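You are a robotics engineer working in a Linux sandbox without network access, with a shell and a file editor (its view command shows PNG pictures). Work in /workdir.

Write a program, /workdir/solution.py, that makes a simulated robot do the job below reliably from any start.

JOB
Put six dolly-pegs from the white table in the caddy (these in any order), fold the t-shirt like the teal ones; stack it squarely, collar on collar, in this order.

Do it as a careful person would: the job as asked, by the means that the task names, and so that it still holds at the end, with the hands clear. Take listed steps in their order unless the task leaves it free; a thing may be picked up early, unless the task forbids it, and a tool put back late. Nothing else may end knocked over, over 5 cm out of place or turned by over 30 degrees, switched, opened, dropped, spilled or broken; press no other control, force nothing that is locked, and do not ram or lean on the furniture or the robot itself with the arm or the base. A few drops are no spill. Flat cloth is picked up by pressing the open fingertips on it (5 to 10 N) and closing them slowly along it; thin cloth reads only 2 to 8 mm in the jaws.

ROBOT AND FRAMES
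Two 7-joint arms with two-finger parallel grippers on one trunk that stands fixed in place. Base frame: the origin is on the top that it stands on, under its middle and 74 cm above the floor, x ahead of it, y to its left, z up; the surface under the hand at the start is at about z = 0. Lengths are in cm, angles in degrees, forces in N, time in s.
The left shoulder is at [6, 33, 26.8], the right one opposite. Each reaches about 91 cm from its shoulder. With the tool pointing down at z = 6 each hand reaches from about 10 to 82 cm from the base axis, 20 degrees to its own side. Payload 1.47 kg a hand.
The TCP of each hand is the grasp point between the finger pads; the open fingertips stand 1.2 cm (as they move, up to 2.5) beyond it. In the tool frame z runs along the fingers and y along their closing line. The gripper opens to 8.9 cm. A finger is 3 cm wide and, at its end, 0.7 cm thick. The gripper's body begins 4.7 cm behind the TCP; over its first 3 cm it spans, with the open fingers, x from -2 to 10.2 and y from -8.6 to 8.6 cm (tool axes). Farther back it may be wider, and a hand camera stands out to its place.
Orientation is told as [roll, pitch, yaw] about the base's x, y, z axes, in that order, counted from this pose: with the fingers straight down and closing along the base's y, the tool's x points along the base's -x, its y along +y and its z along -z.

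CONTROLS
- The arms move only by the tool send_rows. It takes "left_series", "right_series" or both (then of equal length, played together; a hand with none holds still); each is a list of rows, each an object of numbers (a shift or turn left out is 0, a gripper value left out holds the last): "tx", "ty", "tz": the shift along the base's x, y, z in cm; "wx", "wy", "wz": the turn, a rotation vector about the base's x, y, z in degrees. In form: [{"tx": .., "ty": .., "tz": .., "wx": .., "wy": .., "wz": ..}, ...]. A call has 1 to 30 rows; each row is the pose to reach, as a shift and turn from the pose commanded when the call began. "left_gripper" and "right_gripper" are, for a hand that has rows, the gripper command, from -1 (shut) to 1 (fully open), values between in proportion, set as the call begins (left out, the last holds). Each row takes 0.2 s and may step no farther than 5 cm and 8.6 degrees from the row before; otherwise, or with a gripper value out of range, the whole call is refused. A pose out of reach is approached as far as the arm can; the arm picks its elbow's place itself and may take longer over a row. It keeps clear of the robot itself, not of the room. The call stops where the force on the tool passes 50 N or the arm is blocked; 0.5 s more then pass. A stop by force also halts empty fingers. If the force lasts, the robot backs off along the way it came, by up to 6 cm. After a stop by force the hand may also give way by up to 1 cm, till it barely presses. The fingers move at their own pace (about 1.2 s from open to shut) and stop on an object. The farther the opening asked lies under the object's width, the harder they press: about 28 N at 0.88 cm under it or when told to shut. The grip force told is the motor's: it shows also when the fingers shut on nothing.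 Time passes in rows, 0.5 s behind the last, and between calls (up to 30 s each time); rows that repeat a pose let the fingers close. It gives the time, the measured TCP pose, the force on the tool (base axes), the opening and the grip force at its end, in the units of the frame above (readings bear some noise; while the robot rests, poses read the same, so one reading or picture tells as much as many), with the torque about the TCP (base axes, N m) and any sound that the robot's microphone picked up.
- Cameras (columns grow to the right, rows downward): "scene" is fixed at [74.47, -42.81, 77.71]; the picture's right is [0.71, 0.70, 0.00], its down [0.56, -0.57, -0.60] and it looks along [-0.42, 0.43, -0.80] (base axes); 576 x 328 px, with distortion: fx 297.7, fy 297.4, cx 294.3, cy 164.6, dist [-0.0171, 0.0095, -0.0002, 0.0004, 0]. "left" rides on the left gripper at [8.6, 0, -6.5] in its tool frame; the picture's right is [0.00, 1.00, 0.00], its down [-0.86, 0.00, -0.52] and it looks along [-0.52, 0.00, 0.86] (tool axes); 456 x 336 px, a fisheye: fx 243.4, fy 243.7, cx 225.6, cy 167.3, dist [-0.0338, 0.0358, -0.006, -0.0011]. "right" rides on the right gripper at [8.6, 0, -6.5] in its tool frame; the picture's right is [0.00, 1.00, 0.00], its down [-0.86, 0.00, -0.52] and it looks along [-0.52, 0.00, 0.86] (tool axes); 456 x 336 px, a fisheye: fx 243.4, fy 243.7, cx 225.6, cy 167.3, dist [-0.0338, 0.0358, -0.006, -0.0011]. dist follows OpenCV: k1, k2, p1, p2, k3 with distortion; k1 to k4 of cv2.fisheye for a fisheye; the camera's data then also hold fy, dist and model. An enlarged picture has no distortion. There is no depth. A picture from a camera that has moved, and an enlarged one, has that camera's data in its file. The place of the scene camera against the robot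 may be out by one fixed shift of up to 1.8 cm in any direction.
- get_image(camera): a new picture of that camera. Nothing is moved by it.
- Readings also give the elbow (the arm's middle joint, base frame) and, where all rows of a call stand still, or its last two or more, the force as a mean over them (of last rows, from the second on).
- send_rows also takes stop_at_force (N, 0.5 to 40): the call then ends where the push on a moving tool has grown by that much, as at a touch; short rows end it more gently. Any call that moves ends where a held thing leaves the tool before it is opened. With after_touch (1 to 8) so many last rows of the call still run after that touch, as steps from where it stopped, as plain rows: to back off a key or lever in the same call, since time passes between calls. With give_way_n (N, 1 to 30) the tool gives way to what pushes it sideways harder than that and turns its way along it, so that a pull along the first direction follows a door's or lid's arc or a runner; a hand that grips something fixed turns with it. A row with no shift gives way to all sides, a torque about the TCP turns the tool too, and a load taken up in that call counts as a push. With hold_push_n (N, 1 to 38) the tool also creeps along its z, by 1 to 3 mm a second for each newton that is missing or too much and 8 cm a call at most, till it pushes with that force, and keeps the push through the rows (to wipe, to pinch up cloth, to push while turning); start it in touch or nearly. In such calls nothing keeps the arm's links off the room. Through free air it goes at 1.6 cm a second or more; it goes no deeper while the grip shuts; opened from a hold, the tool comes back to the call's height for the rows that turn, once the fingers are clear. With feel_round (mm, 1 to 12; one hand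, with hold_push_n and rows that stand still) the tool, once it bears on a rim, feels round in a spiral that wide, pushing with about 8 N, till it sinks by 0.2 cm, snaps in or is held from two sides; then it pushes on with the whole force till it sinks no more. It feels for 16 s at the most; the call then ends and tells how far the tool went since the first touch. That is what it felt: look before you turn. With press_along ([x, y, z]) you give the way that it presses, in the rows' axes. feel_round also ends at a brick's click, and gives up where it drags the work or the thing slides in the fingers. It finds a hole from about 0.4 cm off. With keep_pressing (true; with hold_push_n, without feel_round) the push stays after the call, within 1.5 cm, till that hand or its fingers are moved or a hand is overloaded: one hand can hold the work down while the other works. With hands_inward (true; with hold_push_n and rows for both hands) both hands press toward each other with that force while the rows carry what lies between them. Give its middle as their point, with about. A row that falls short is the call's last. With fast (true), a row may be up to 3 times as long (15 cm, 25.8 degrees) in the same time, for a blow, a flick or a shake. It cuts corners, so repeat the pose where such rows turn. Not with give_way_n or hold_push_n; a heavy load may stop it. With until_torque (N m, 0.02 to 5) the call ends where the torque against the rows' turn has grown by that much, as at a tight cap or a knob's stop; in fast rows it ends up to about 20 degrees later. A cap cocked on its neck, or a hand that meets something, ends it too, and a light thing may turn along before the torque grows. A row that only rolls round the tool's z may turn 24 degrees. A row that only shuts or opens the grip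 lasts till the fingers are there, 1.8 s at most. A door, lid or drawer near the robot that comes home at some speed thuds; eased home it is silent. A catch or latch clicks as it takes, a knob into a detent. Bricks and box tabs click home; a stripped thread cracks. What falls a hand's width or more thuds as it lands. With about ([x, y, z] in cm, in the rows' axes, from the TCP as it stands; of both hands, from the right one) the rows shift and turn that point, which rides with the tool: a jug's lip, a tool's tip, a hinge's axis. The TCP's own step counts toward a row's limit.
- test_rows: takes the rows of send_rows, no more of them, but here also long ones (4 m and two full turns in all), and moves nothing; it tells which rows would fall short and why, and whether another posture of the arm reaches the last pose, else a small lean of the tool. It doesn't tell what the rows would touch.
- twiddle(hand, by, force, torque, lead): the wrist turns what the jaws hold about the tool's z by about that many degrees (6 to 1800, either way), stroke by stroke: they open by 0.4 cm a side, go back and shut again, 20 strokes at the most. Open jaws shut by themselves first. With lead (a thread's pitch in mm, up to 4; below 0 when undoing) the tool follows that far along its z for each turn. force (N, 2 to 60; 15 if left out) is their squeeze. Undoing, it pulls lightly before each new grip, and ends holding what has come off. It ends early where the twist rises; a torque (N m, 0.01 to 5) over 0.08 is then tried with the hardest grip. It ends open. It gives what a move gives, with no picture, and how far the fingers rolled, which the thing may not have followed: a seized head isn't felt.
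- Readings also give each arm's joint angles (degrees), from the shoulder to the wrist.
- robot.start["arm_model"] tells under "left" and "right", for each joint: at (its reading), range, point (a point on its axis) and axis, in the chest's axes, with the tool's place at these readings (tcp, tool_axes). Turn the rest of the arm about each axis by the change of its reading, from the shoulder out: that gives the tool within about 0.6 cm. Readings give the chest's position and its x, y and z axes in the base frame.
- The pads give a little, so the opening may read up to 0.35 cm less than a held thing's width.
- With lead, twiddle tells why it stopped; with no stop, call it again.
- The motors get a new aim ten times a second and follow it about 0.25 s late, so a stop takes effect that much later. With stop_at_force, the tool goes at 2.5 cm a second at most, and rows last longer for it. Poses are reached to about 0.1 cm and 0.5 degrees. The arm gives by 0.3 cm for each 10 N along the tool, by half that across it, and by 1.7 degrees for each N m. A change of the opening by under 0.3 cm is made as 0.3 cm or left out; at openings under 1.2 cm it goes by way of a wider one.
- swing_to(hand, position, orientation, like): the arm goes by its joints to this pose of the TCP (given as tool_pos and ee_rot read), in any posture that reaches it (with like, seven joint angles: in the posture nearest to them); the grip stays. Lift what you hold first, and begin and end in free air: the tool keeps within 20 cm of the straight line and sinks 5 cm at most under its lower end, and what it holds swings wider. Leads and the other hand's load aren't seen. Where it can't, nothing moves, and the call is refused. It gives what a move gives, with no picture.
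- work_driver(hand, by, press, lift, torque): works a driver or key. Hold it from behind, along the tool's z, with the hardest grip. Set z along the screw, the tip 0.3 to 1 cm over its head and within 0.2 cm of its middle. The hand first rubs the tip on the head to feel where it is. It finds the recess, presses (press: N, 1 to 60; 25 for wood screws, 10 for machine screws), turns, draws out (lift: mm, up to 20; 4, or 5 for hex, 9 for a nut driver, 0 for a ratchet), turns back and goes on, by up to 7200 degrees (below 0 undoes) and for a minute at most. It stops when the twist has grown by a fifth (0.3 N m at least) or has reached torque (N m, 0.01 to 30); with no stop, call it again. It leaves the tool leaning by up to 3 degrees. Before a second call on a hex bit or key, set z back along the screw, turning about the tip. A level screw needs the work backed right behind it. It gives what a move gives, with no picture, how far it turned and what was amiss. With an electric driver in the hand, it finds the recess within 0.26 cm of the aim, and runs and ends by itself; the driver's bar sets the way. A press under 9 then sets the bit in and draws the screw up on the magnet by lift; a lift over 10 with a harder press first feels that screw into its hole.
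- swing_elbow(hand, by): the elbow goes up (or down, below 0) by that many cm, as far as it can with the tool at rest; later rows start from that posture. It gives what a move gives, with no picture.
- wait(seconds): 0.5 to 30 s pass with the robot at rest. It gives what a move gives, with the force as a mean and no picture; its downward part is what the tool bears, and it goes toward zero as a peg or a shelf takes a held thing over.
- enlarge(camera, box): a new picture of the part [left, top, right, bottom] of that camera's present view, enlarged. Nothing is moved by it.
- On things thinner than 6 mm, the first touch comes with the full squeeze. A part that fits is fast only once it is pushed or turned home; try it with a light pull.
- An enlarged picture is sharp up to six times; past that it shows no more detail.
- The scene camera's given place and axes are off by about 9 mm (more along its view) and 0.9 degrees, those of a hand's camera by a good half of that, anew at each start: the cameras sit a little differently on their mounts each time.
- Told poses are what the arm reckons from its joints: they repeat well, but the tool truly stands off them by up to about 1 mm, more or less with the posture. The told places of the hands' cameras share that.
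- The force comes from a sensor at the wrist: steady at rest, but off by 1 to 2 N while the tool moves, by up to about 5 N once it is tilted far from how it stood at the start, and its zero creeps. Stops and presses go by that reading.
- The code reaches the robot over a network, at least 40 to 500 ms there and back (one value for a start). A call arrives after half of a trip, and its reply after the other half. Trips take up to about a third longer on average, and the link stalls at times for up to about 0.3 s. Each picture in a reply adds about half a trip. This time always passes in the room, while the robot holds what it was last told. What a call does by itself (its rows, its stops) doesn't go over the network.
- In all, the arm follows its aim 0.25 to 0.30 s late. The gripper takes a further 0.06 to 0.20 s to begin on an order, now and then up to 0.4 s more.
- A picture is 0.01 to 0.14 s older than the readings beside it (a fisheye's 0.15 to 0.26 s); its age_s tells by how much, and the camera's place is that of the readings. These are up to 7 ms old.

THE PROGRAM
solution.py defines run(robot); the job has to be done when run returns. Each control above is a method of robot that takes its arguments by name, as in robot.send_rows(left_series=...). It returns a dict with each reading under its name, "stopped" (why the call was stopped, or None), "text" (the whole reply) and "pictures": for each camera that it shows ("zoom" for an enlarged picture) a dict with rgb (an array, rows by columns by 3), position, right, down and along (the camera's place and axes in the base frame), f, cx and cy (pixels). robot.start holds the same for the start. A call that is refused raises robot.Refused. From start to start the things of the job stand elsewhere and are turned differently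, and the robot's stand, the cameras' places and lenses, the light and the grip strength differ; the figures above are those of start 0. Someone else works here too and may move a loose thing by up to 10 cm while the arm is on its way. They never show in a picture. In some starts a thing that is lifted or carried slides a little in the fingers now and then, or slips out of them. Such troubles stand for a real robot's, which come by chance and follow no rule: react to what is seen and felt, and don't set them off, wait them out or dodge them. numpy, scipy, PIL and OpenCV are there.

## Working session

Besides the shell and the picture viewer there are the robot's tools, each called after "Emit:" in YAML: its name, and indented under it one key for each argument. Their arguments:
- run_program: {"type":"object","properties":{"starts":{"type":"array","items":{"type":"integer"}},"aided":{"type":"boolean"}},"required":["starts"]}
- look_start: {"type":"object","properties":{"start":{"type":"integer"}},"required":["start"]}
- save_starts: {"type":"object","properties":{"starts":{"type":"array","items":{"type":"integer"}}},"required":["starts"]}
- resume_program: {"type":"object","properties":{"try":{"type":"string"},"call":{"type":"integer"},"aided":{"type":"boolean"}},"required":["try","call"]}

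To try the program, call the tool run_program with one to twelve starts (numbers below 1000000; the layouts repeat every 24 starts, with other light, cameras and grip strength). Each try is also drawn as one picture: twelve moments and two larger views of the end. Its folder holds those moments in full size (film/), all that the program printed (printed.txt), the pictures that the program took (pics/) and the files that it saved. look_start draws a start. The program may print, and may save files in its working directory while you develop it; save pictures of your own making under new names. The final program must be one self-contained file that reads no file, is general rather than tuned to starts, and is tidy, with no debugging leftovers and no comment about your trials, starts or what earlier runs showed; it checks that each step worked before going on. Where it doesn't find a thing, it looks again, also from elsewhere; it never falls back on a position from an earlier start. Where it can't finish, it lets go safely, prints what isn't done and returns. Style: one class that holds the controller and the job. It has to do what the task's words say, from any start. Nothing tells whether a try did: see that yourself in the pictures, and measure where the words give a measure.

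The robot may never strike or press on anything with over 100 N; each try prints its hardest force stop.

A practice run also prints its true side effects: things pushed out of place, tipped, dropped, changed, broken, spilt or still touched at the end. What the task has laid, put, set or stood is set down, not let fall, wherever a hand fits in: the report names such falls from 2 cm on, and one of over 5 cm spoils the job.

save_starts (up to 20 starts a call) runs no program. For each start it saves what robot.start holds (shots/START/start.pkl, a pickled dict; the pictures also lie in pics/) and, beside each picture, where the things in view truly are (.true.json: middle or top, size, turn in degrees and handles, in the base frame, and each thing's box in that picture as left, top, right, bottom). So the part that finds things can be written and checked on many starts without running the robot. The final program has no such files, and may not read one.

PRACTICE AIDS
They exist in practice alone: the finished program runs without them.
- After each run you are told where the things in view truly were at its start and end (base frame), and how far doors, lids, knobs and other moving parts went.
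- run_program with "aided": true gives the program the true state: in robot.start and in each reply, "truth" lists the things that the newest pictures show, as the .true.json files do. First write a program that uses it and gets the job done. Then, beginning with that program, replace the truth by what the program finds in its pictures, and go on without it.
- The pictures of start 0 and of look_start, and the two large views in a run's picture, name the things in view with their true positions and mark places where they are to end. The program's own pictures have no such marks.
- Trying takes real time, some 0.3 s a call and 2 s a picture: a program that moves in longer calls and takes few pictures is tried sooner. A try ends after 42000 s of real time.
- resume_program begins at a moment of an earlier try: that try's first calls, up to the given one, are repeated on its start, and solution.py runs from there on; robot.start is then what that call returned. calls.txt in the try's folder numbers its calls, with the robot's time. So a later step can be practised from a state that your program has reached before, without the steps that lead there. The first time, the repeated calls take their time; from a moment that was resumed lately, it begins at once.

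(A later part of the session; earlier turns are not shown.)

View /tmp/o.png

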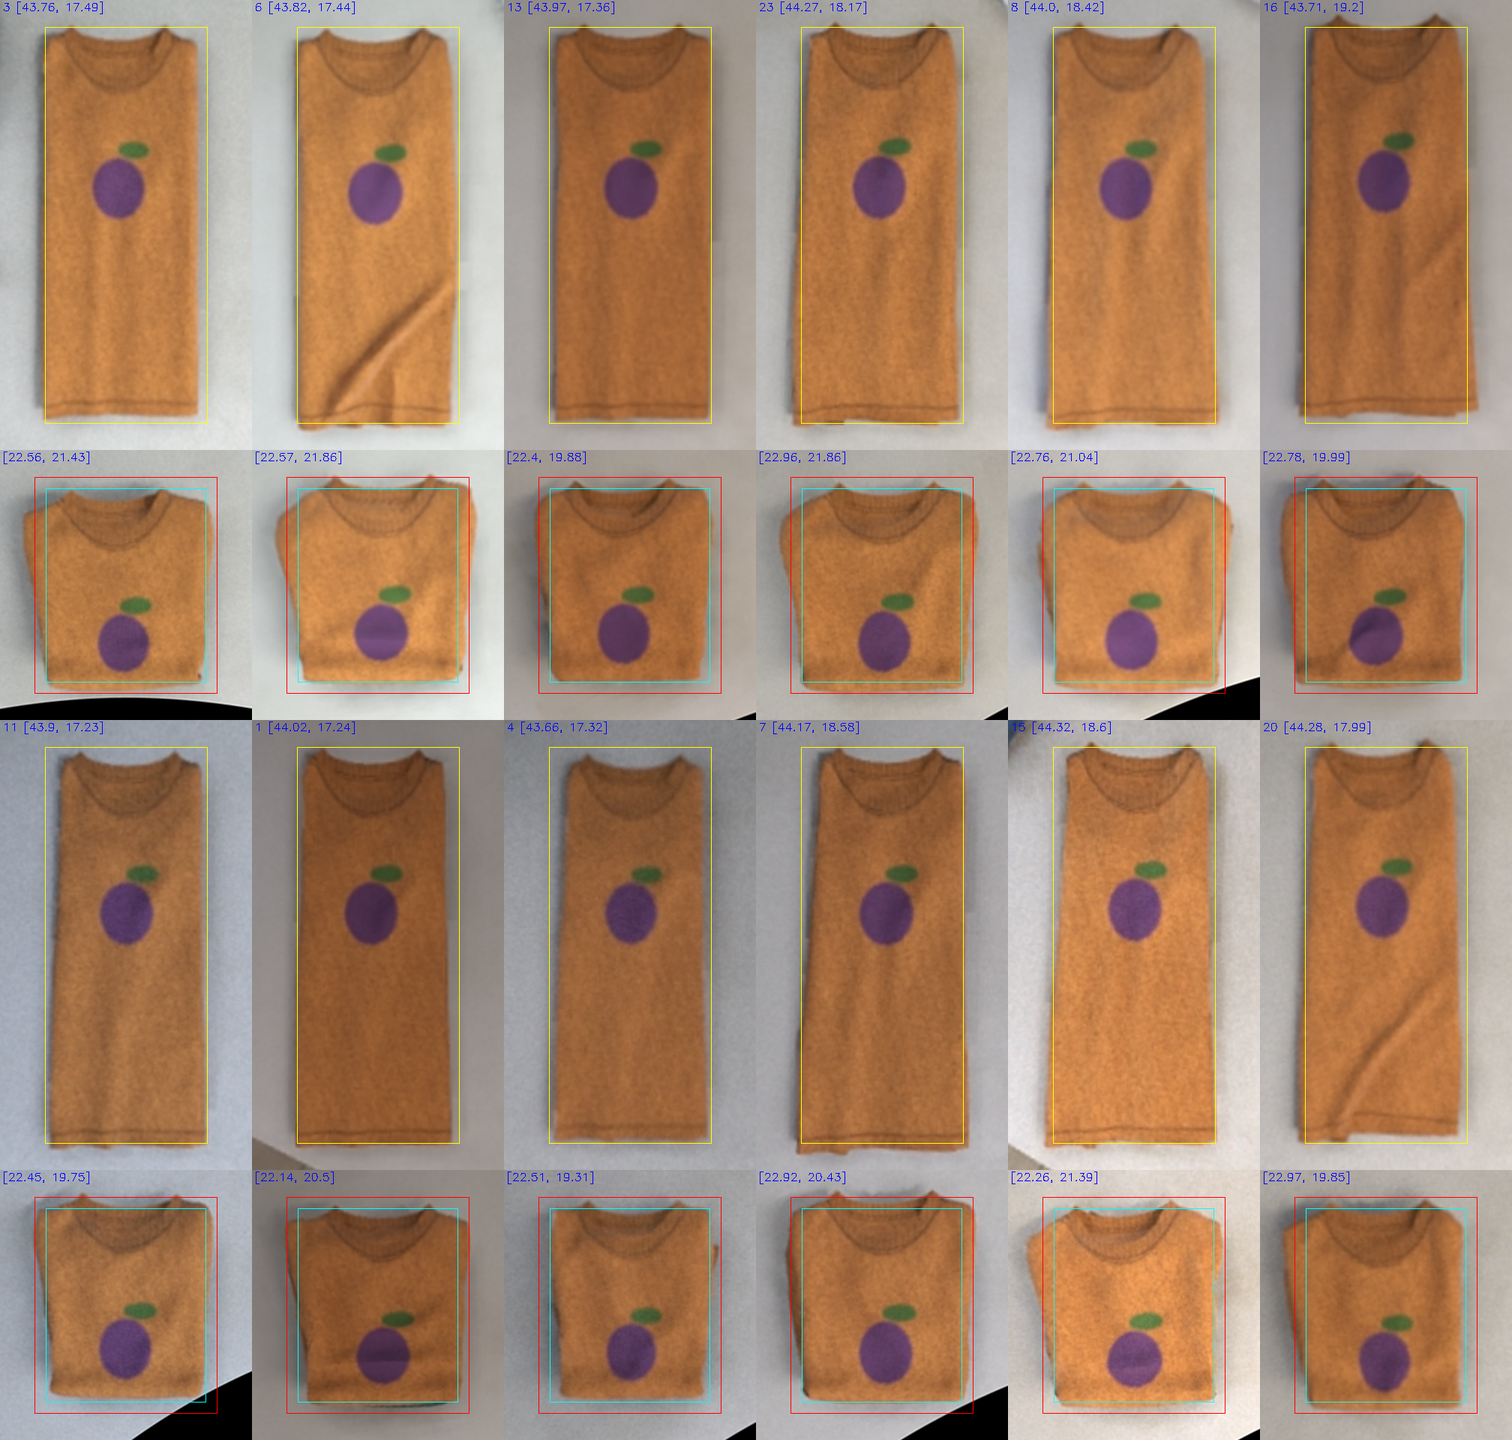

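```bash
cd /workdir && ls && ls src dev && wc -l src/* && cat src/1_head.py
```

```text
__pycache__
dev
pics
runs
shots
solution.py
src
start0
dev:
base.py
base2.py
cad.py
cam.py
e1.py
e13.py
e2.py
e3.py
e4.py
e5.py
e6.py
e7.py
ed.py
kin.py
lay.py
log.py
m1.py
mk.sh
mk2.sh
mkx.py
neat.py
ov.py
pick.py
sheet.py
side.py
sv.py
t3.py
t4.py
var.py
x1.py

src:
1_head.py
2_arm.py
3_eye.py
4_pegs.py
5_cloth.py
6_main.py
  148 src/1_head.py
  156 src/2_arm.py
  251 src/3_eye.py
  149 src/4_pegs.py
  284 src/5_cloth.py
   43 src/6_main.py
 1031 total
"""Puts the dolly-pegs in the caddy, folds the t-shirt and stacks it on the teal pile.

Lengths are in cm and angles in degrees, in the base frame. A pose is
[x, y, z, yaw, pitch, roll] of the point between a hand's fingertips; at a positive
pitch the wrist leans away from the hand's camera. A place is [x, y, heading] on the
table; a garment's heading runs from its collar to its other end.

The shirt is folded with both hands in two moves. Lifted along one side and laid down
in a zigzag, it becomes a strip with both sides tucked under. Lifted across its middle
and laid onto the pile, the strip is halved. The right hand cannot reach the pile, so
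the pile is slid nearer for this and slid back afterwards.
"""

from itertools import product
from types import SimpleNamespace

import cv2
import numpy as np
from scipy.optimize import least_squares
from scipy.spatial import ConvexHull, cKDTree
from scipy.spatial.transform import Rotation

LEFT, RIGHT = HANDS = ("left", "right")
OTHER = {LEFT: RIGHT, RIGHT: LEFT}
SIDE = {LEFT: 1, RIGHT: -1}

TOOL_DOWN = np.diag([-1.0, 1.0, -1.0])  # tool axes when the fingers point straight down
TIP = 2.5  # fingertips beyond the TCP
FULL_OPENING = 8.9
CAMERA = np.array([8.6, 0.0, -9.0])  # from the fingertips, in tool axes
CLEAR_ROWS = 198  # picture rows that the fingers never cover
ELBOW_LIMIT = -8.0  # the elbows stay ahead of this x, off the wall behind the robot

# The hand as balls: x, y, z from the fingertips in tool axes, and radius.
HAND_BALLS = np.array([
    [0, 0, -3, 2.6], [0, 3, -9, 3.2], [0, -3, -9, 3.2], [0, 2.3, -14, 3.5],
    [0, -2.3, -14, 3.5], [-2.7, 0, -13, 2.8], [8.6, 0, -9.5, 2.8], [0, 0, -21, 4.5],
    [0, 0, -28, 4.5]])

PEG_COUNT = 6
PEG_LENGTH, PEG_WIDTH = 7.6, 1.6
CADDY_HEIGHT, CADDY_FLOOR = 5.0, 0.4
PILE_SIZE, PILE_HEIGHT = np.array([22.9, 18.9]), 4.2
STRIP_WIDTH, TAPER = 17.0, 1.5
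SHOULDER_IN, HEM_IN = 4.5, 2.0
MIDDLE, EDGE_IN, SLANT_IN, MIDDLE_OPENING, TAUT, SPLAY, TWIST = 1.0, 1.4, 1.5, 5.0, -0.3, 0, 0
LAY_ALONG, LAY_HEIGHT = (-12.5, -11.5, 9.0), (22.8, 19.8, 1.8)
PINCH_FORCE, LEAN = 8, 38
LEAN_RADII = (20, 42, 50, 72)


def unit(angle):
    """The unit vector of a heading, or one for each of many."""
    return np.stack([np.cos(np.radians(angle)), np.sin(np.radians(angle))], -1)


def bearing(vector):
    return np.degrees(np.arctan2(vector[..., 1], vector[..., 0]))


def wrap(angle, period=360):
    return (angle + period / 2) % period - period / 2


def beside(place, along, across=0.0):
    """The point that lies so far along and to the left of a place's heading."""
    heading = place[..., 2]
    return (place[..., :2] + np.expand_dims(along, -1) * unit(heading)
            + np.expand_dims(across, -1) * unit(heading + 90))


def relative(place, points):
    """Points as distances along and to the left of a place's heading."""
    offset, heading = points - place[..., :2], place[..., 2]
    return np.stack([(offset * unit(heading)).sum(-1), (offset * unit(heading + 90)).sum(-1)], -1)


def spread(place, size):
    """The corners, the middles of the sides and the centre of a rectangle."""
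    along, across = np.array(list(product((-0.5, 0, 0.5), repeat=2))).T
    return beside(place[..., None, :], size[0] * along, size[1] * across)


def gap(place, size, points):
    """How far points lie outside a rectangle; negative inside it."""
    beyond = np.abs(relative(place, points)) - np.asarray(size) / 2
    return np.linalg.norm(np.maximum(beyond, 0), axis=-1) + np.minimum(beyond.max(-1), 0)


def apart(place, size, other_place, other_size):
    """The distance between two rectangles; negative where they overlap."""
    return np.minimum(gap(place[..., None, :], size, spread(other_place, other_size)).min(-1),
                      gap(other_place[..., None, :], other_size, spread(place, size)).min(-1))


def pose(xy, z, yaw, pitch=0.0, roll=0.0):
    """One pose, or an array of them if the arguments are arrays."""
    xy = np.asarray(xy, float)
    return np.stack(np.broadcast_arrays(xy[..., 0], xy[..., 1], z, yaw, pitch, roll), -1)


def turn_of(poses):
    return Rotation.from_euler("ZXY", poses[..., [3, 5, 4]], degrees=True)


def tcp_of(poses):
    return poses[..., :3] + turn_of(poses).apply([0, 0, TIP])


def raised(poses, height):
    return poses + [0, 0, height, 0, 0, 0]


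def withdrawn(poses, distance):
    """Poses drawn back along the fingers."""
    back = turn_of(poses.reshape(-1, 6)).apply([0, 0, distance]).reshape(*poses.shape[:-1], 3)
    return poses + np.concatenate([back, np.zeros_like(back)], -1)


class Laundry:
    """The controller and the job. A step that cannot be done raises RuntimeError."""

    def __init__(self, robot):
        self.robot = robot
        self.now = robot.start
        self.arms = {}
        for hand in HANDS:
            arm = {key: np.array(value, float) for key, value in robot.start["arm_model"][hand].items()}
            for key in ("point", "tcp"):
                arm[key] += robot.start["chest position"]
            self.arms[hand] = SimpleNamespace(**arm)
        self.base = {hand: self.arms[hand].point[0, :2] for hand in HANDS}
        # The arms' columns and the trunk as balls.
        self.posts = np.array(
            [[*self.base[hand], z, 5.0] for hand in HANDS for z in range(2, 31, 4)]
            + [[0, 0, z, 2.5] for z in range(12, 70, 3)]
            + [[0, 0, 2, 4.5], [0, 0, 6, 4.5], [5, 0, 10.5, 3], [-5, 0, 10.5, 3.5]])
        self.mount = {hand: np.zeros(6) for hand in HANDS}
        self.parked, self.holding = set(), set()
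        self.seen = {}
        self.table_marks = list(self.base.values())
        self.pegs = []
        self.pegs_in = 0
        self.layers = []
        self.side = -1  # the side of its heading by which the shirt is lifted
        self.slant = 30
        self.pile_home = None
```

```bash
cd /workdir && cat src/5_cloth.py
```

```text
    # ---------------------------------------------------------------------- pile

    def pushes(self, pile, lengths, lean):
        """Ways to slide the pile along an arc with two fingertips against one of its sides.

        Gives, for each, the pile's places on the way, the left hand's poses and a cost.
        """
        face, slip, bend, length = np.array(list(product(
            range(0, 360, 90), range(-32, 33, 4), np.linspace(-1.2, 1.2, 7), lengths))).T[..., None]
        gone = length * np.linspace(0, 1, 5)
        turned = bend * gone
        chords = (gone * np.sinc(turned / 360))[..., None] * unit(pile[2] + face + slip + turned / 2)
        places = pile + np.dstack([chords, turned])
        facing = places + np.dstack([0 * chords, face + 0 * turned])
        depth, reach = (np.where(face % 180, *PILE_SIZE[::order]) / 2 for order in (-1, 1))
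        # The fingers stand either side of the line along which the push has to act.
        aside = np.clip(-depth * np.tan(np.radians(slip)) - 1.1 * bend, 5.5 - reach, reach - 5.5)
        poses = withdrawn(pose(beside(facing, -depth - 1.4, aside), 1.05, facing[..., 2] + 180, lean), -1.3)
        behind = poses[:, [0, -1]] + np.pad(2.5 * unit(poses[:, [0, -1], 3]), ((0, 0), (0, 0), (0, 4)))
        poses = np.concatenate([behind[:, :1], poses, behind[:, 1:]], 1)
        return places, poses, ((slip / 22) ** 2 + 0.02 * np.abs(turned[:, -1:]))[:, 0]

    def push_room(self, poses):
        way = np.concatenate([raised(poses[:, :1], 11), poses[:, [0, 3, -2]]], 1)
        return np.minimum(self.ease({LEFT: way}), self.room_by_caddy(poses[:, 0]))

    def push(self, poses, kind):
        """Makes one push; False if the pile was not where it had been seen."""
        if not (self.go_alone(LEFT, raised(poses[0], 11)) and self.in_place(LEFT, kind, PILE_HEIGHT + 3)):
            return False
        down = self.move({LEFT: poses[0]}, step=0.5, stop_at_force=5)
        if down:
            self.move({LEFT: poses[1]}, step=0.6)
            self.move({LEFT: poses[2:]}, step=1.4)
        self.move({LEFT: raised(self.pose_of(LEFT), 12)})
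        return down

    def berths(self, pile):
        """Pushes after which both hands can lay the shirt on the pile: its places, the poses, the costs."""
        places, poses, costs = self.pushes(pile, np.arange(0, 43, 3.0), 0)
        length = np.linalg.norm(places[:, -1, :2] - pile[:2], axis=1)
        keep = ((np.linalg.norm(places[:, -1, :2] - self.base[RIGHT], axis=1) < 90)
                & (np.linalg.norm(places[:, -1, :2] - self.base[LEFT], axis=1) > 22)
                & (self.on_table(spread(places[:, -1], PILE_SIZE)).min(1) > -2)
                & ((length > 0) | (costs == 0)))
        places, poses, costs, length = places[keep], poses[keep], costs[keep], length[keep]
        room = np.minimum(self.ease(self.laying(places[:, -1:])),
                          np.where(length > 0, self.push_room(poses), np.inf))
        costs += 0.1 * length + (length > 0) + np.maximum(3 - room, 0)
        order = np.argsort(costs)
        order = order[room[order] > 0]
        return places[order], poses[order], costs[order]

    def plan_berth(self, strips, strip_costs):
        """The best pair of a place for the strip and a push of the pile that keeps clear of it."""
        size, plans = [self.seen["shirt"].size[0], STRIP_WIDTH], []
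        for places, poses, cost in zip(*self.berths(self.seen["pile"].place)):
            if plans and cost + strip_costs.min() > plans[-1][0]:
                break
            room = apart(strips[:, None], size, places, PILE_SIZE).min(1)
            costs = cost + strip_costs + 0.7 * np.maximum(5 - room, 0) + 100 * (room < 1.5)
            strip = strips[costs.argmin()]
            if (not plans or costs.min() < plans[-1][0]) and self.ease(self.carrying(strip, places[-1])) > 0:
                plans.append((costs.min(), strip, places[-1], poses))
        if not plans or plans[-1][0] > 100:
            raise RuntimeError("there is no room to fold the shirt onto the pile")
        return plans[-1][1:]

    def fetch_pile(self):
        """Slides the pile to where both hands can lay the shirt on it."""
        pile = self.measure("pile", self.seen["pile"].place, 42)
        for _ in range(4):
            if self.ease(self.laying(pile.place)) > 0:
                return
            _, berth, poses = self.plan_berth(self.seen["strip"].place[None], np.zeros(1))
            pushed = self.push(poses, "pile")
            if pushed and self.pile_home is None:
                self.pile_home = pile.place
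            pile = self.measure("pile", berth if pushed else pile.place, 42)
        raise RuntimeError("the pile could not be brought within reach of both hands")

    def return_pile(self):
        """Slides the pile, with whatever lies on it, back to where it was."""
        kind = "stack" if "stack" in self.seen else "pile"
        for _ in range(5):
            if self.pile_home is None:
                return
            pile = self.seen[kind].place

            def miss(places):
                off = places - self.pile_home
                return np.hypot(np.linalg.norm(off[..., :2], axis=-1), wrap(off[..., 2]) / 6)

            if miss(pile) < 2.5:
                return
            places, poses, costs = self.pushes(pile, np.arange(1, 45, 1.0), 25)
            best = np.argsort(miss(places[:, -1]) + 0.3 * costs)[:400]
            best = best[self.push_room(poses[best]) > 0]
            if not len(best):
                break
            self.measure(kind, places[best[0], -1] if self.push(poses[best[0]], kind) else pile, 44)
        raise RuntimeError("the pile is not quite back in its place")

    # --------------------------------------------------------------------- shirt

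    def on_table(self, points):
        """How far points lie within the area that is known to be table, because things lay there."""
        hull = ConvexHull(self.table_marks).equations
        return -(points @ hull[:, :2].T + hull[:, 2]).max(-1)

    def side_holds(self, place, over, z, slack=0.0):
        """Both hands on one line along the shirt, the left at the hem and the right at the shoulder.

        over runs from 0 at the strip's near edge, where the shirt is pinched, to 1 at its far edge.
        """
        half = self.seen["shirt"].size[0] / 2
        ends = {LEFT: half - HEM_IN - slack / 2, RIGHT: SHOULDER_IN - half + slack / 2}
        widths = {LEFT: STRIP_WIDTH + TAPER / 2, RIGHT: STRIP_WIDTH - TAPER / 2}
        return {hand: pose(beside(place, ends[hand], self.side * widths[hand] * (0.5 - over)),
                           z + over * (widths[hand] - STRIP_WIDTH), place[..., 2] + 180) for hand in HANDS}

    def middle_holds(self, place, along, z, slack=0.0, twist=0.0):
        """Both hands on one line across the strip, one at either edge; the right one slants, for its reach."""
        half = (self.seen["strip"].waist if "strip" in self.seen else STRIP_WIDTH) / 2 - slack / 2
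        sine = np.sin(np.radians(self.slant))
        return {LEFT: pose(beside(place, along, half - EDGE_IN), z, place[..., 2] - 90, twist - SPLAY),
                RIGHT: pose(beside(place, along, EDGE_IN + SLANT_IN * sine - half), z + 1.2 * sine,
                            place[..., 2] - 90, self.slant - twist)}

    def leaning(self, holds, floor=0.0):
        """Fills in both hands' ways and rolls each wrist toward the middle of its arm's reach.

        The hands roll about the line between them, which leaves the cloth smooth, and only
        well above the floor.
        """
        ways = {}
        for hand, corners in holds.items():
            count = corners.shape[-2]
            ticks = np.linspace(0, count - 1, 3 * count - 2)
            way = np.maximum(1 - np.abs(ticks[:, None] - np.arange(count)), 0) @ corners
            offset = way[..., :2] - self.base[hand]
            lean = np.interp(np.linalg.norm(offset, axis=-1), LEAN_RADII, (LEAN, 0, 0, -LEAN))
            lean *= np.clip((way[..., 2] - floor - 1.5) / 10, 0, 1)
            way[..., 5] += lean * np.sin(np.radians(way[..., 3] - bearing(offset)))
            ways[hand] = way
        return ways

    def reaching_shirt(self):
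        """The way down to one side of the spread shirt."""
        return self.leaning(self.side_holds(self.seen["shirt"].place, 0, np.array([13.7, 0.7])))

    def lifting(self, strip):
        """The way that lifts the shirt by its side until it hangs over the strip's place."""
        shirt = self.seen["shirt"]
        places = shirt.place + (strip - shirt.place) * np.array([[0.05], [0.35], [1]])
        heights = np.array([10, 24, (shirt.size[1] + STRIP_WIDTH) / 2 + 0.8])
        return self.leaning(self.side_holds(places, np.array([0.1, 0.2, 0.2]), heights, -0.5))

    def zigzag(self, strip):
        """The way that lays the far sleeve down, turns back over it and ends on the near sleeve."""
        heights = np.array([(self.seen["shirt"].size[1] + STRIP_WIDTH) / 2 - 0.9, STRIP_WIDTH + 0.5, 1])
        return self.leaning(self.side_holds(strip, np.array([0.22, 1.03, 0.03]), heights, -0.5))

    def reaching_strip(self, strip):
        """The way down to the strip's middle, from poses that leave the hands well apart."""
        return self.leaning(self.middle_holds(strip, MIDDLE, np.array([14, 6, 1.2]), np.array([-12, 0, 0])))

    def picking(self, strip):
        """The way that lifts the strip by its middle."""
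        heights = np.array([1.2, PILE_HEIGHT + LAY_HEIGHT[0]])
        return self.leaning(self.middle_holds(strip, MIDDLE, heights, np.array([0, TAUT]), np.array([0, TWIST])))

    def carrying(self, strip, pile):
        """The way that takes the hanging strip over the pile's collar end."""
        places = np.linspace(strip + [*MIDDLE * unit(strip[2]), 0], pile + [*LAY_ALONG[0] * unit(pile[2]), 0], 3)
        return self.leaning(self.middle_holds(places, 0.0, PILE_HEIGHT + LAY_HEIGHT[0], TAUT, TWIST))

    def laying(self, pile):
        """The way that sets the hanging strip's ends on the pile's collar end and lays it over the pile."""
        holds = self.middle_holds(pile, np.array(LAY_ALONG), PILE_HEIGHT + np.array(LAY_HEIGHT), TAUT, TWIST)
        return self.leaning(holds, PILE_HEIGHT)

    def plan_strip(self):
        """Chooses the side to lift the shirt by, and where to lay the strip so that both folds can be made."""
        for self.side in (-1, 1):
            if self.ease(self.reaching_shirt()) > 0:
                break
        shirt, caddy = self.seen["shirt"], self.seen["caddy"]
        size = [shirt.size[0], STRIP_WIDTH]
        strips = shirt.place + list(product(range(-12, 19, 2), range(-27, 22, 3), range(-20, 71, 10)))
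        room = np.min([self.on_table(spread(strips, size)).min(1) + 4,
                       apart(strips, size, caddy.place, caddy.size) - 2,
                       (gap(strips[:, None], size, self.posts[:, :2]) - self.posts[:, 3]).min(1) - 3], 0)
        strips, room = strips[room > 0], room[room > 0]
        for way in (self.zigzag, self.picking, self.lifting, self.reaching_strip):
            room = np.minimum(room, self.ease(way(strips[:, None])))
            strips, room = strips[room > 0], room[room > 0]
            if not len(strips):
                raise RuntimeError("there is no room to fold the shirt")
        change = strips - shirt.place
        costs = 0.08 * np.linalg.norm(change[:, :2], axis=1) + 0.02 * np.abs(change[:, 2])
        return self.plan_berth(strips, costs + np.maximum(3 - room, 0))[0]

    def hover(self, ways, opening):
        """Brings both hands to the start of their ways, one after the other from their own sides."""
        for hand in HANDS:
            self.park(hand)
        self.grip(HANDS, opening)
        if not all(self.swing(hand, ways[hand][0]) for hand in HANDS):
            raise RuntimeError("the hands could not be brought to the shirt")

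    def pinch(self, ways, opening, least):
        """Presses the open fingertips on the cloth and shuts them along it; True if both got a fold."""
        self.move(ways, step=2.5)
        rest = {hand: self.now[hand + "_ft_force"][2] for hand in HANDS}
        press = dict(hold_push_n=PINCH_FORCE, press_along=[0, 0, -1])
        for _ in range(4):
            self.grip(HANDS, opening, rows=3, **press)
            if all(self.now[hand + "_ft_force"][2] - rest[hand] > 0.6 * PINCH_FORCE for hand in HANDS):
                break
        self.grip(HANDS, 0, rows=2, **press)
        self.holding.update(HANDS)
        if self.holds_cloth(least):
            return True
        self.let_go(opening)
        return False

    def holds_cloth(self, least):
        return all(self.opening(hand) > least for hand in HANDS)

    def carry(self, ways):
        """Takes the cloth along both hands' ways and makes sure that it is still held."""
        if not self.move(ways, step=3):
            raise RuntimeError("an arm was stopped while it carried the shirt")
        if not self.holds_cloth(0.12):
            raise RuntimeError("the shirt slipped out of the fingers")

    def let_go(self, opening=3.0, away=(0, 0)):
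        """Opens both hands a little and lifts them clear of the cloth."""
        self.grip(HANDS, opening)
        self.holding.clear()
        here = {hand: self.pose_of(hand) for hand in HANDS}
        self.move({hand: here[hand] + [[*away, 5, 0, 0, 0], [*away, 14, 0, 0, 0]] for hand in HANDS})

    def fold_sides(self):
        """Turns the spread shirt into a strip with both sides tucked under."""
        pile = self.measure("pile", self.search("pile", LEFT).centre, 42)
        self.table_marks += [*spread(pile.place, pile.size), *self.seen["shirt"].outline[::5],
                             *spread(self.seen["caddy"].place, self.seen["caddy"].size)]
        for _ in range(4):
            shirt = self.measure("shirt", self.seen["shirt"].centre, 60, yaw=self.seen["shirt"].place[2] + 180)
            strip = self.plan_strip()
            ways = self.reaching_shirt()
            self.hover(ways, 3)
            if all(self.in_place(hand, "shirt", 1) for hand in HANDS) and self.pinch(ways, 3, 0.2):
                break
        else:
            raise RuntimeError("the shirt could not be picked up")
        self.carry(self.lifting(strip))
        self.grip(HANDS, 0)
        self.carry(self.zigzag(strip))
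        self.let_go(away=self.side * unit(strip[2] + 90))
        self.measure("strip", strip, 50, yaw=strip[2] + 90)

    def fold_onto_pile(self):
        """Lifts the strip across its middle and lays it, halved, onto the pile."""
        for _ in range(4):
            strip = self.seen["strip"].place
            ways = self.reaching_strip(strip)
            self.hover(ways, MIDDLE_OPENING)
            if self.in_place(LEFT, "strip", 2) and self.pinch(ways, MIDDLE_OPENING, 0.45):
                break
            self.measure("strip", strip, 50, yaw=strip[2] + 90)
        else:
            raise RuntimeError("the strip could not be picked up")
        pile = self.seen["pile"].place
        self.carry(self.picking(strip))
        self.carry(self.carrying(strip, pile))
        self.grip(HANDS, 0)
        self.carry(self.laying(pile))
        self.let_go(away=unit(pile[2]))
        self.measure("stack", pile, 44)
```

```bash
cd /workdir && cat src/2_arm.py src/6_main.py && cat dev/mk2.sh dev/var.py dev/side.py dev/log.py dev/neat.py dev/sv.py dev/t4.py
```

```text
    # ---------------------------------------------------------------- kinematics

    def chain(self, hand, angles):
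        """Joint points, joint axes, TCP and tool axes for rows of joint angles."""
        arm = self.arms[hand]
        turn, shift = np.tile(np.eye(3), (len(angles), 1, 1)), np.zeros(3)
        points, axes = [], []
        for point, axis, change in zip(arm.point, arm.axis, (angles - arm.at).T):
            points.append(turn @ point + shift)
            axes.append(turn @ axis)
            turn = turn @ Rotation.from_rotvec(np.outer(np.radians(change), axis)).as_matrix()
            shift = points[-1] - turn @ point
        return np.stack(points, 1), np.stack(axes, 1), turn @ arm.tcp + shift, turn @ arm.tool_axes.T

    def postures(self, hand, poses):
        """Elbow-up joint angles for rows of poses, and by how much each misses its pose."""
        arm = self.arms[hand]
        goal, goal_axes = tcp_of(poses), turn_of(poses).as_matrix() @ TOOL_DOWN
        azimuth = bearing(withdrawn(poses, 25)[:, :2] - self.base[hand])
        sense = np.sign(arm.axis[0, 2])
        angles = np.tile([0.0, 0, 0, 110, 0, 70, 0], (len(poses), 1))
        angles[:, 0] = sense * azimuth
        angles[:, 6] = sense * wrap(180 + azimuth - poses[:, 3])
        for _ in range(14):
            points, axes, tcp, tool = self.chain(hand, angles)
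            twist = Rotation.from_matrix(goal_axes @ tool.transpose(0, 2, 1)).as_rotvec()
            error = np.hstack([goal - tcp, 20 * twist])
            slopes = np.concatenate([np.cross(axes, tcp[:, None] - points), 20 * axes], 2)
            slopes[:, 2] = 0
            step = np.linalg.solve(slopes @ slopes.transpose(0, 2, 1) + np.eye(7),
                                   slopes @ error[..., None])[..., 0]
            step /= np.maximum(1, np.abs(step).max(1, keepdims=True) / 0.4)
            angles = np.clip(angles + np.degrees(step), *arm.range.T)
        return angles, np.linalg.norm(error, axis=1)

    def body(self, hand, angles):
        """An arm as balls, from the upper arm to the fingers."""
        points, _, tcp, tool = self.chain(hand, angles)
        links = [points[:, 1] * 0.5 + points[:, 2] * 0.5, points[:, 2]]
        links += [points[:, 3] * (1 - part) + points[:, 4] * part for part in np.linspace(0, 1, 6)]
        balls = tcp[:, None] + (HAND_BALLS[:, :3] + [0, 0, TIP]) @ tool.transpose(0, 2, 1)
        radii = np.r_[7, 7, 7, 7, 6, 5, 5, 5, HAND_BALLS[:, 3]]
        return np.concatenate([np.stack(links, 1), balls], 1), radii

    def ease(self, ways):
        """The room in cm that ways leave to the arms' limits, the robot itself and the wall.

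        ways holds rows of poses, or an array of such rows, for one hand or for both alike.
        """
        rooms, bodies = [], []
        for hand, poses in ways.items():
            angles, miss = self.postures(hand, poses.reshape(-1, 6))
            balls, radii = self.body(hand, angles)
            low, high = self.arms[hand].range.T
            wrist = angles[:, 6].reshape(poses.shape[:-1])
            wound = np.abs(np.unwrap(wrist, period=360) - wrist).ravel() > 180
            to_posts = np.linalg.norm(balls[:, 5:, None] - self.posts[:, :3], axis=3)
            rooms += [np.where((miss > 0.2) | wound, -1, np.inf),
                      (np.minimum(angles - low, high - angles).min(1) - 3) / 3,
                      (angles[:, 3] - 38) / 4,
                      balls[:, 1, 0] - ELBOW_LIMIT,
                      (to_posts - radii[5:, None] - self.posts[:, 3]).min((1, 2))]
            bodies.append(balls)
        if len(bodies) == 2:
            between = np.linalg.norm(bodies[0][:, :, None] - bodies[1][:, None], axis=3)
            rooms.append((between - radii - radii[:, None]).min((1, 2)) + 1)
        else:  # the parked arm's shoulder and upper arm, whichever way they stand
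            aside = np.linalg.norm(balls[..., :2] - self.base[OTHER[hand]], axis=2) - 8
            rooms.append((np.hypot(aside.clip(0), (27 - balls[..., 2]).clip(0)) - radii - 5).min(1))
        return np.min(rooms, 0).reshape(poses.shape[:-1]).min(-1)

    # -------------------------------------------------------------------- motion

    def pose_of(self, hand):
        turn = Rotation.from_euler("xyz", self.now[hand + "_ee_rot"], degrees=True)
        yaw, roll, pitch = turn.as_euler("ZXY", degrees=True)
        return np.r_[self.now[hand + "_tool_pos"] - turn.apply([0, 0, TIP]), yaw, pitch, roll]

    def opening(self, hand):
        return self.now[hand + "_gripper_width"]

    def send(self, rows, opening=None, **options):
        for hand, series in rows.items():
            options[hand + "_series"] = series
            if opening is not None:
                options[hand + "_gripper"] = float(2 * opening / FULL_OPENING - 1)
            self.parked.discard(hand)
        self.now = self.robot.send_rows(**options)
        return not self.now["stopped"]

    def grip(self, hands, opening, rows=1, **options):
        self.send({hand: [{}] * rows for hand in hands}, opening, **options)

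    def move(self, ways, step=4.0, **options):
        """Moves hands in straight lines through their poses; False if the move was stopped."""
        paths = {}
        for hand, way in ways.items():
            paths[hand] = np.vstack([self.pose_of(hand), way])
            paths[hand][:, 3] = np.unwrap(paths[hand][:, 3], period=360)
        legs = np.diff(list(paths.values()), axis=1)
        counts = np.maximum(np.linalg.norm(legs[..., :3], axis=2) / step,
                            np.linalg.norm(legs[..., 3:], axis=2) / 6)
        marks = np.r_[0, np.cumsum(np.maximum(np.ceil(counts.max(0)), 1))]
        for first in range(0, int(marks[-1]), 30):
            ticks = np.arange(first, min(first + 30, marks[-1]) + 1)
            rows = {}
            for hand, path in paths.items():
                poses = np.column_stack([np.interp(ticks, marks, column) for column in path.T])
                tcp, turn = tcp_of(poses), turn_of(poses)
                shifts = np.hstack([tcp[1:] - tcp[0], (turn[1:] * turn[0].inv()).as_rotvec(degrees=True)])
                rows[hand] = [dict(zip(("tx", "ty", "tz", "wx", "wy", "wz"), map(float, shift)))
                              for shift in shifts]
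            if not self.send(rows, **options):
                return False
        return True

    def swing_straight(self, hand, goal):
        """One swing by the joints, unless it would take the elbow too far back; True if it arrived."""
        angles = self.postures(hand, goal[None])[0][0]
        elbow = self.chain(hand, np.linspace(self.now[hand + "_joint angles"], angles, 12))[0][:, 2, 0]
        if elbow.min() < min(elbow[0], ELBOW_LIMIT) - 2:
            return False
        try:
            self.now = self.robot.swing_to(
                hand=hand, position=tcp_of(goal).tolist(), like=angles.tolist(),
                orientation=turn_of(goal).as_euler("xyz", degrees=True).tolist())
        except self.robot.Refused:
            return False
        self.parked.discard(hand)
        return np.linalg.norm(self.pose_of(hand)[:3] - goal[:3]) < 1.5

    def open_pose(self, hand, azimuth):
        """A pose well above the table with the arm unfolded."""
        return pose(self.base[hand] + 38 * unit(azimuth), 28, 180 + azimuth)

    def swing(self, hand, goal):
        """Takes a hand through free air to a pose, if need be by way of open poses; True if it arrived."""
        here = self.pose_of(hand)
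        if here[2] < 9:
            self.move({hand: withdrawn(here, 11 - here[2])})
        for end in (here, goal):
            if self.swing_straight(hand, goal):
                return True
            azimuth = bearing(withdrawn(end, 25)[:2] - self.base[hand])
            self.swing_straight(hand, self.open_pose(hand, np.clip(azimuth, -58, 58)))
        return self.swing_straight(hand, goal)

    def park(self, hand):
        """Puts a hand up and out to its own side."""
        if hand not in self.parked and self.swing(hand, self.open_pose(hand, 40 * SIDE[hand])):
            self.parked.add(hand)

    def go_alone(self, hand, goal):
        self.park(OTHER[hand])
        return self.swing(hand, goal)


    # ----------------------------------------------------------------------- job

    def survey(self):
        """Finds the shirt and calibrates both hands' cameras on its print."""
        self.park(RIGHT)
        self.search("print", LEFT)
        self.calibrate(LEFT)
        self.measure("shirt", self.seen["print"].centre + [3, 0], 60, yaw=180)
        self.calibrate(RIGHT)
        self.pegs.clear()

    def set_down_whatever_is_held(self):
        """Lowers what the hands still hold until they touch, and lets go."""
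        if self.holding:
            ways = {hand: self.pose_of(hand) * [1, 1, 0, 1, 0, 0] + [0, 0, 1, 0, 0, 0] for hand in self.holding}
            self.move(ways, step=1, stop_at_force=5)
            self.grip(ways, 3.0)
            self.holding.clear()
            self.move({hand: raised(self.pose_of(hand), 12) for hand in ways})

    def attempt(self, outcome, *steps):
        """Runs steps; if one fails, lets go safely and tells what is not done."""
        try:
            for step in steps:
                step()
            return True
        except (RuntimeError, self.robot.Refused) as trouble:
            print(f"Not done: {outcome} ({trouble}).")
            self.set_down_whatever_is_held()
            return False

    def work(self):
        if self.attempt("stowing the pegs, folding and stacking the shirt", self.survey):
            self.attempt("stowing the pegs", self.put_pegs_away)
            self.attempt("folding and stacking the shirt", self.fold_sides, self.fetch_pile, self.fold_onto_pile)
            self.attempt("putting the pile back", self.return_pile)
        for hand in HANDS:
            self.park(hand)


def run(robot):
    Laundry(robot).work()
#!/bin/bash
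cd /workdir; cat src/[1-6]_*.py "$@" > solution.py; python3 -m py_compile solution.py
_KEYS = {0: [45.97, 5.41], 1: [46.2, -2.58], 2: [45.23, 9.5], 3: [45.88, 5.79], 4: [45.86, 6.17], 5: [45.8, 6.58], 6: [38.99, 3.98], 7: [45.68, 7.28], 8: [38.53, 6.58], 9: [46.1, 3.78], 10: [45.79, 6.73], 11: [49.15, 1.13], 12: [46.06, 4.26], 13: [51.79, 2.43], 14: [46.19, 2.71], 15: [50.56, 6.54], 16: [53.78, 2.99], 17: [49.72, -0.87], 18: [54.22, 1.76], 19: [46.26, 1.84], 20: [45.4, 9.07], 21: [46.19, -2.78], 22: [45.87, 5.81], 23: [46.28, -0.8]}
def zoom(J, centre, half):
    p = J.robot.start['pictures']['scene']
    d = np.array(centre) - p['position']; z = d @ p['along']; u, v = p['f'] * (d @ p['right']) / z + p['cx'], p['f'] * (d @ p['down']) / z + p['cy']; h = min(p['f'] * half / z, 150)
    u, v = np.clip(u, h, 575 - h), np.clip(v, h * .6, 327 - h * .6)
    J.robot.enlarge(camera='scene', box=[int(u - h), int(v - h * .6), int(u + h), int(v + h * .6)]); J.npic += 1; log('  pic zoom', J.npic); log('zoomview', J.npic)
_lay = Laundry.laying
_carry2 = Laundry.carry
def _c2(self, ways):
    if 'strip' in self.seen and ways[LEFT][0, 2] > 20 and ways[LEFT][-1, 2] < 10:
        c = (ways[LEFT][0, :3] + ways[RIGHT][0, :3]) / 2; zoom(self, [c[0], c[1], 15], 24)
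    _carry2(self, ways)
Laundry.carry = _c2
def _work(self):
    layout = min(_KEYS, key=lambda k: np.linalg.norm(np.subtract(_KEYS[k], self.robot.start['left_tool_pos'][:2])))
    v = VARIANTS.get(layout, {}); globals().update(v); log('variant', layout, v)
    if 'SLANT' in v: self.slant = v['SLANT']
    self.survey(); self.measure("caddy", self.search("caddy", RIGHT).centre, 34, RIGHT); self.table_marks += [p.centre for p in self.pegs] + [np.array([55., -25])]
    self.attempt("folding", self.fold_sides, self.fetch_pile, self.fold_onto_pile)
Laundry.work = _work
def sideviews(self):
    P = self.seen['pile'].place
    for hand, face in ((LEFT, 90), (RIGHT, 90), (LEFT, -90), (LEFT, 0)):
        for pitch, back, z in ((-30, 17, 9), (-15, 15, 10)):
            g = pose(beside(P + [0, 0, face], -back - 2 * (face == 0)), z, P[2] + face, pitch)
            if getattr(self, 'did', None) != face and self.ease({hand: g[None]}) > 0 and self.go_alone(hand, g): self.picture(hand); log('sideview', self.npic); self.did = face
_fop = Laundry.fold_onto_pile
def _fop2(self): _fop(self); sideviews(self)
Laundry.fold_onto_pile = _fop2


# ---- development logging
import builtins, time, traceback
_log = open("log.txt", "w"); _t0 = time.time()
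np.set_printoptions(precision=2, suppress=True, linewidth=220)
def log(*a): builtins.print(*a, file=_log, flush=True)
def print(*a): log("PRINT", *a); builtins.print(*a)
def _state(J):
    n = J.now
    return f"[{time.time()-_t0:4.0f} t={n['clock']:.0f}] " + " | ".join(f"{h[0]} {J.pose_of(h).round(1)} F{n[h+'_ft_force']} w{n[h+'_gripper_width']} g{n[h+'_gripper_force']}" for h in HANDS) + (f" STOP {n['stopped']}" if n.get('stopped') else "")
def _brief(v):
    if isinstance(v, SimpleNamespace): return {k: np.round(np.asarray(x, float), 2).tolist() for k, x in vars(v).items() if k not in ('pixels', 'outline')}
    if isinstance(v, np.ndarray): return v.round(1).tolist() if v.size < 14 else v.shape
    if isinstance(v, (list, tuple)): return [_brief(x) for x in v]
    if isinstance(v, dict): return {k: _brief(x) for k, x in v.items()} if 'rgb' not in v else 'pic'
    return v
def _wrap(name, state=False, args=True):
    f = getattr(Laundry, name)
    def g(self, *a, **k):
        r = f(self, *a, **k)
        log(name, _brief(a) if args else '', '->', _brief(r), _state(self) if state else '')
        return r
    setattr(Laundry, name, g)
for _n in dir(Laundry):
    if _n in ('measure', 'plan_peg', 'in_place', 'push', 'pinch', 'fold_sides', 'fetch_pile', 'fold_onto_pile', 'return_pile', 'put_pegs_away', 'take_peg', 'set_peg_down', 'fit_mount', 'search') or _n.startswith(('plan_', 'check_')): _wrap(_n, args=_n not in ('fit_mount', 'take_peg', 'plan_peg', 'pinch', 'push', 'plan_berth'))
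_send = Laundry.send
def _s(self, rows, opening=None, **o):
    r = _send(self, rows, opening, **o); log('  send', len(next(iter(rows.values()))), opening, {k: v for k, v in o.items()}, _state(self))
    if 'short' in self.now['text']: log('   TEXT', self.now['text'][:400])
    return r
Laundry.send = _s
_swing = Laundry.swing
def _sw(self, hand, goal):
    r = _swing(self, hand, goal); log('  swing', hand, goal.round(1), 'ok' if r else 'FAILED ' + _state(self), np.round(self.now[hand + '_joint angles']), ('STOP ' + self.now['stopped']) if self.now.get('stopped') else '')
    return r
Laundry.swing = _sw
_pic = Laundry.picture
def _p(self, hand):
    rep = self.robot.get_image(camera=hand); self.truth = rep.get('truth') or []; self.npic = getattr(self, 'npic', 0) + 1
    log('  pic', hand, self.npic)
    return self.classify(hand, rep['pictures'][hand])
Laundry.picture = _p
_run = run
def run(robot):
    _st = robot.swing_to
    def st(**k):
        try: return _st(**k)
        except robot.Refused as e: log('   REFUSED', str(e)[:200]); raise
    try: robot.swing_to = st
    except Exception: pass
    try: _run(robot)
    except Exception: log(traceback.format_exc()); raise
def _q(J): return " ".join(f"{h[0]}q{np.round(J.now[h+'_joint angles']).astype(int).tolist()}" for h in HANDS)
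_carry = Laundry.carry
def _c(self, ways):
    try: _carry(self, ways)
    finally: log('carry', _q(self), 'w', [self.opening(h) for h in HANDS], 'off', [np.round(np.linalg.norm(self.pose_of(h)[:3] - ways[h][-1, :3]), 1).item() for h in HANDS])
Laundry.carry = _c
# neat.py run start... : strip and stack in their own frames
import sys,glob,re,ast,os; sys.path.insert(0,'/workdir/dev'); from cam import *
def unit(a): return np.array([np.cos(np.radians(a)),np.sin(np.radians(a))])
def view(f,place,L,W,z,s=12):
    p=load(f); U,V=np.meshgrid(np.arange(-L,L,1/s),np.arange(-W,W,1/s),indexing='ij')
    P=place[:2]+U[...,None]*unit(place[2])+V[...,None]*unit(place[2]+90)
    uv=project(p,np.dstack([P,np.full_like(U,z)])).astype(np.float32)
    return cv2.remap(p['rgb'],uv[...,0],uv[...,1],cv2.INTER_CUBIC)
def rect(im,l,w,col,s=12):
    c=np.array(im.shape[1::-1])/2; cv2.rectangle(im,tuple((c-[w*s/2,l*s/2]).astype(int).tolist()),tuple((c+[w*s/2,l*s/2]).astype(int).tolist()),col,1)
def events(d):
    fs=[f for f in sorted(glob.glob(d+'/pics/*.png'),key=lambda f:int(os.path.basename(f).split('_')[0])) if not os.path.basename(f).startswith('000')]
    out=[];n=0
    for l in open(d+'/log.txt'):
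        if l.startswith('  pic'): n=int(l.split()[2])
        m=re.match(r"measure \['(\w+)'.*-> (\{.*\})",l)
        if m: out.append((m[1],ast.literal_eval(m[2]),n))
    return out,fs
if __name__=='__main__':
  cols=[]
  for st in sys.argv[2:]:
    d=glob.glob(f'/workdir/runs/{sys.argv[1]}_start{st}')[0]; ev,fs=events(d)
    npic=max(e[2] for e in ev); tot=int([l for l in open(d+'/log.txt') if l.startswith('  pic')][-1].split()[2]); F=lambda n:fs[n-tot-1]
    ims=[np.zeros((600,336,3),np.uint8),np.zeros((360,336,3),np.uint8)]
    S=[e for e in ev if e[0]=='strip']; K=[i for i,e in enumerate(ev) if e[0]=='stack']
    if S: ims[0]=view(F(S[0][2]),np.array(S[0][1]['place']),25,14,.8); rect(ims[0],44,18,(255,255,0)); cv2.putText(ims[0],f"{st} {S[0][1]['size']}",(3,14),0,.5,(0,0,255))
    if K:
        e=ev[K[0]]; P=[x for x in ev[:K[0]] if x[0]=='pile'][-1]
        ims[1]=view(F(e[2]),np.array(P[1]['place']),15,14,5.5); rect(ims[1],21.5,17.75,(0,255,255)); rect(ims[1],24,20.25,(255,0,0)); cv2.putText(ims[1],f"{e[1]['size']}",(3,14),0,.5,(0,0,255))
    cols.append(np.vstack(ims))
  im=np.hstack(cols) if len(cols)<7 else np.vstack([np.hstack((cols+[cols[0]*0]*6)[i:i+6]) for i in (0,6)])
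  Image.fromarray(im).resize((im.shape[1]*3//4,im.shape[0]*3//4),Image.LANCZOS).save('/tmp/o.png')
import sys; sys.path.insert(0,'/workdir/dev'); from neat import *
rows=[]
for st in sys.argv[2:]:
    d=glob.glob(f'/workdir/runs/{sys.argv[1]}_start{st}')[0]; ev,fs=events(d); L=open(d+'/log.txt').read()
    tot=int(re.findall(r'  pic \w+ (\d+)',L)[-1]); F=lambda n:fs[n-tot-1]
    ims=[cv2.resize(np.array(Image.open(F(int(n))).convert('RGB'))[125:225,100:356][::-1,::-1],(512,200),interpolation=cv2.INTER_CUBIC) for n in re.findall(r'sideview (\d+)',L)]
    ims=([cv2.resize(np.array(Image.open(F(int(n))).convert('RGB')),(356,200),interpolation=cv2.INTER_AREA) for n in re.findall(r'zoomview (\d+)',L)]+[np.zeros((200,356,3),np.uint8)])[:1]+ims+[np.zeros((200,512,3),np.uint8)]*3; cv2.putText(ims[0],st,(3,14),0,.5,(255,0,0)); rows.append(np.hstack(ims[:3]))
rows=[cv2.resize(r,None,fx=.7,fy=.7,interpolation=cv2.INTER_AREA) for r in rows]; rows+=[rows[0]*0]*(len(rows)%2)
Image.fromarray(np.vstack([np.hstack(rows[i:i+2]) for i in range(0,len(rows),2)])).save('/tmp/o.png')
import sys,subprocess
ps=[subprocess.Popen(['python3','/workdir/dev/t3.py',*map(str,range(k,24,2))],stdout=subprocess.PIPE,text=True,env={'OMP_NUM_THREADS':'1','OPENBLAS_NUM_THREADS':'1','PATH':'/usr/bin:/usr/local/bin'} and None) for k in (0,1)]
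import re
for l in sorted((l for p in ps for l in p.stdout),key=lambda l:int(l.split()[0])): print(re.sub(r'\.(?=[ \]])| +(?= )|(?<=\[) +| ease| t .*','',l.strip()))
```

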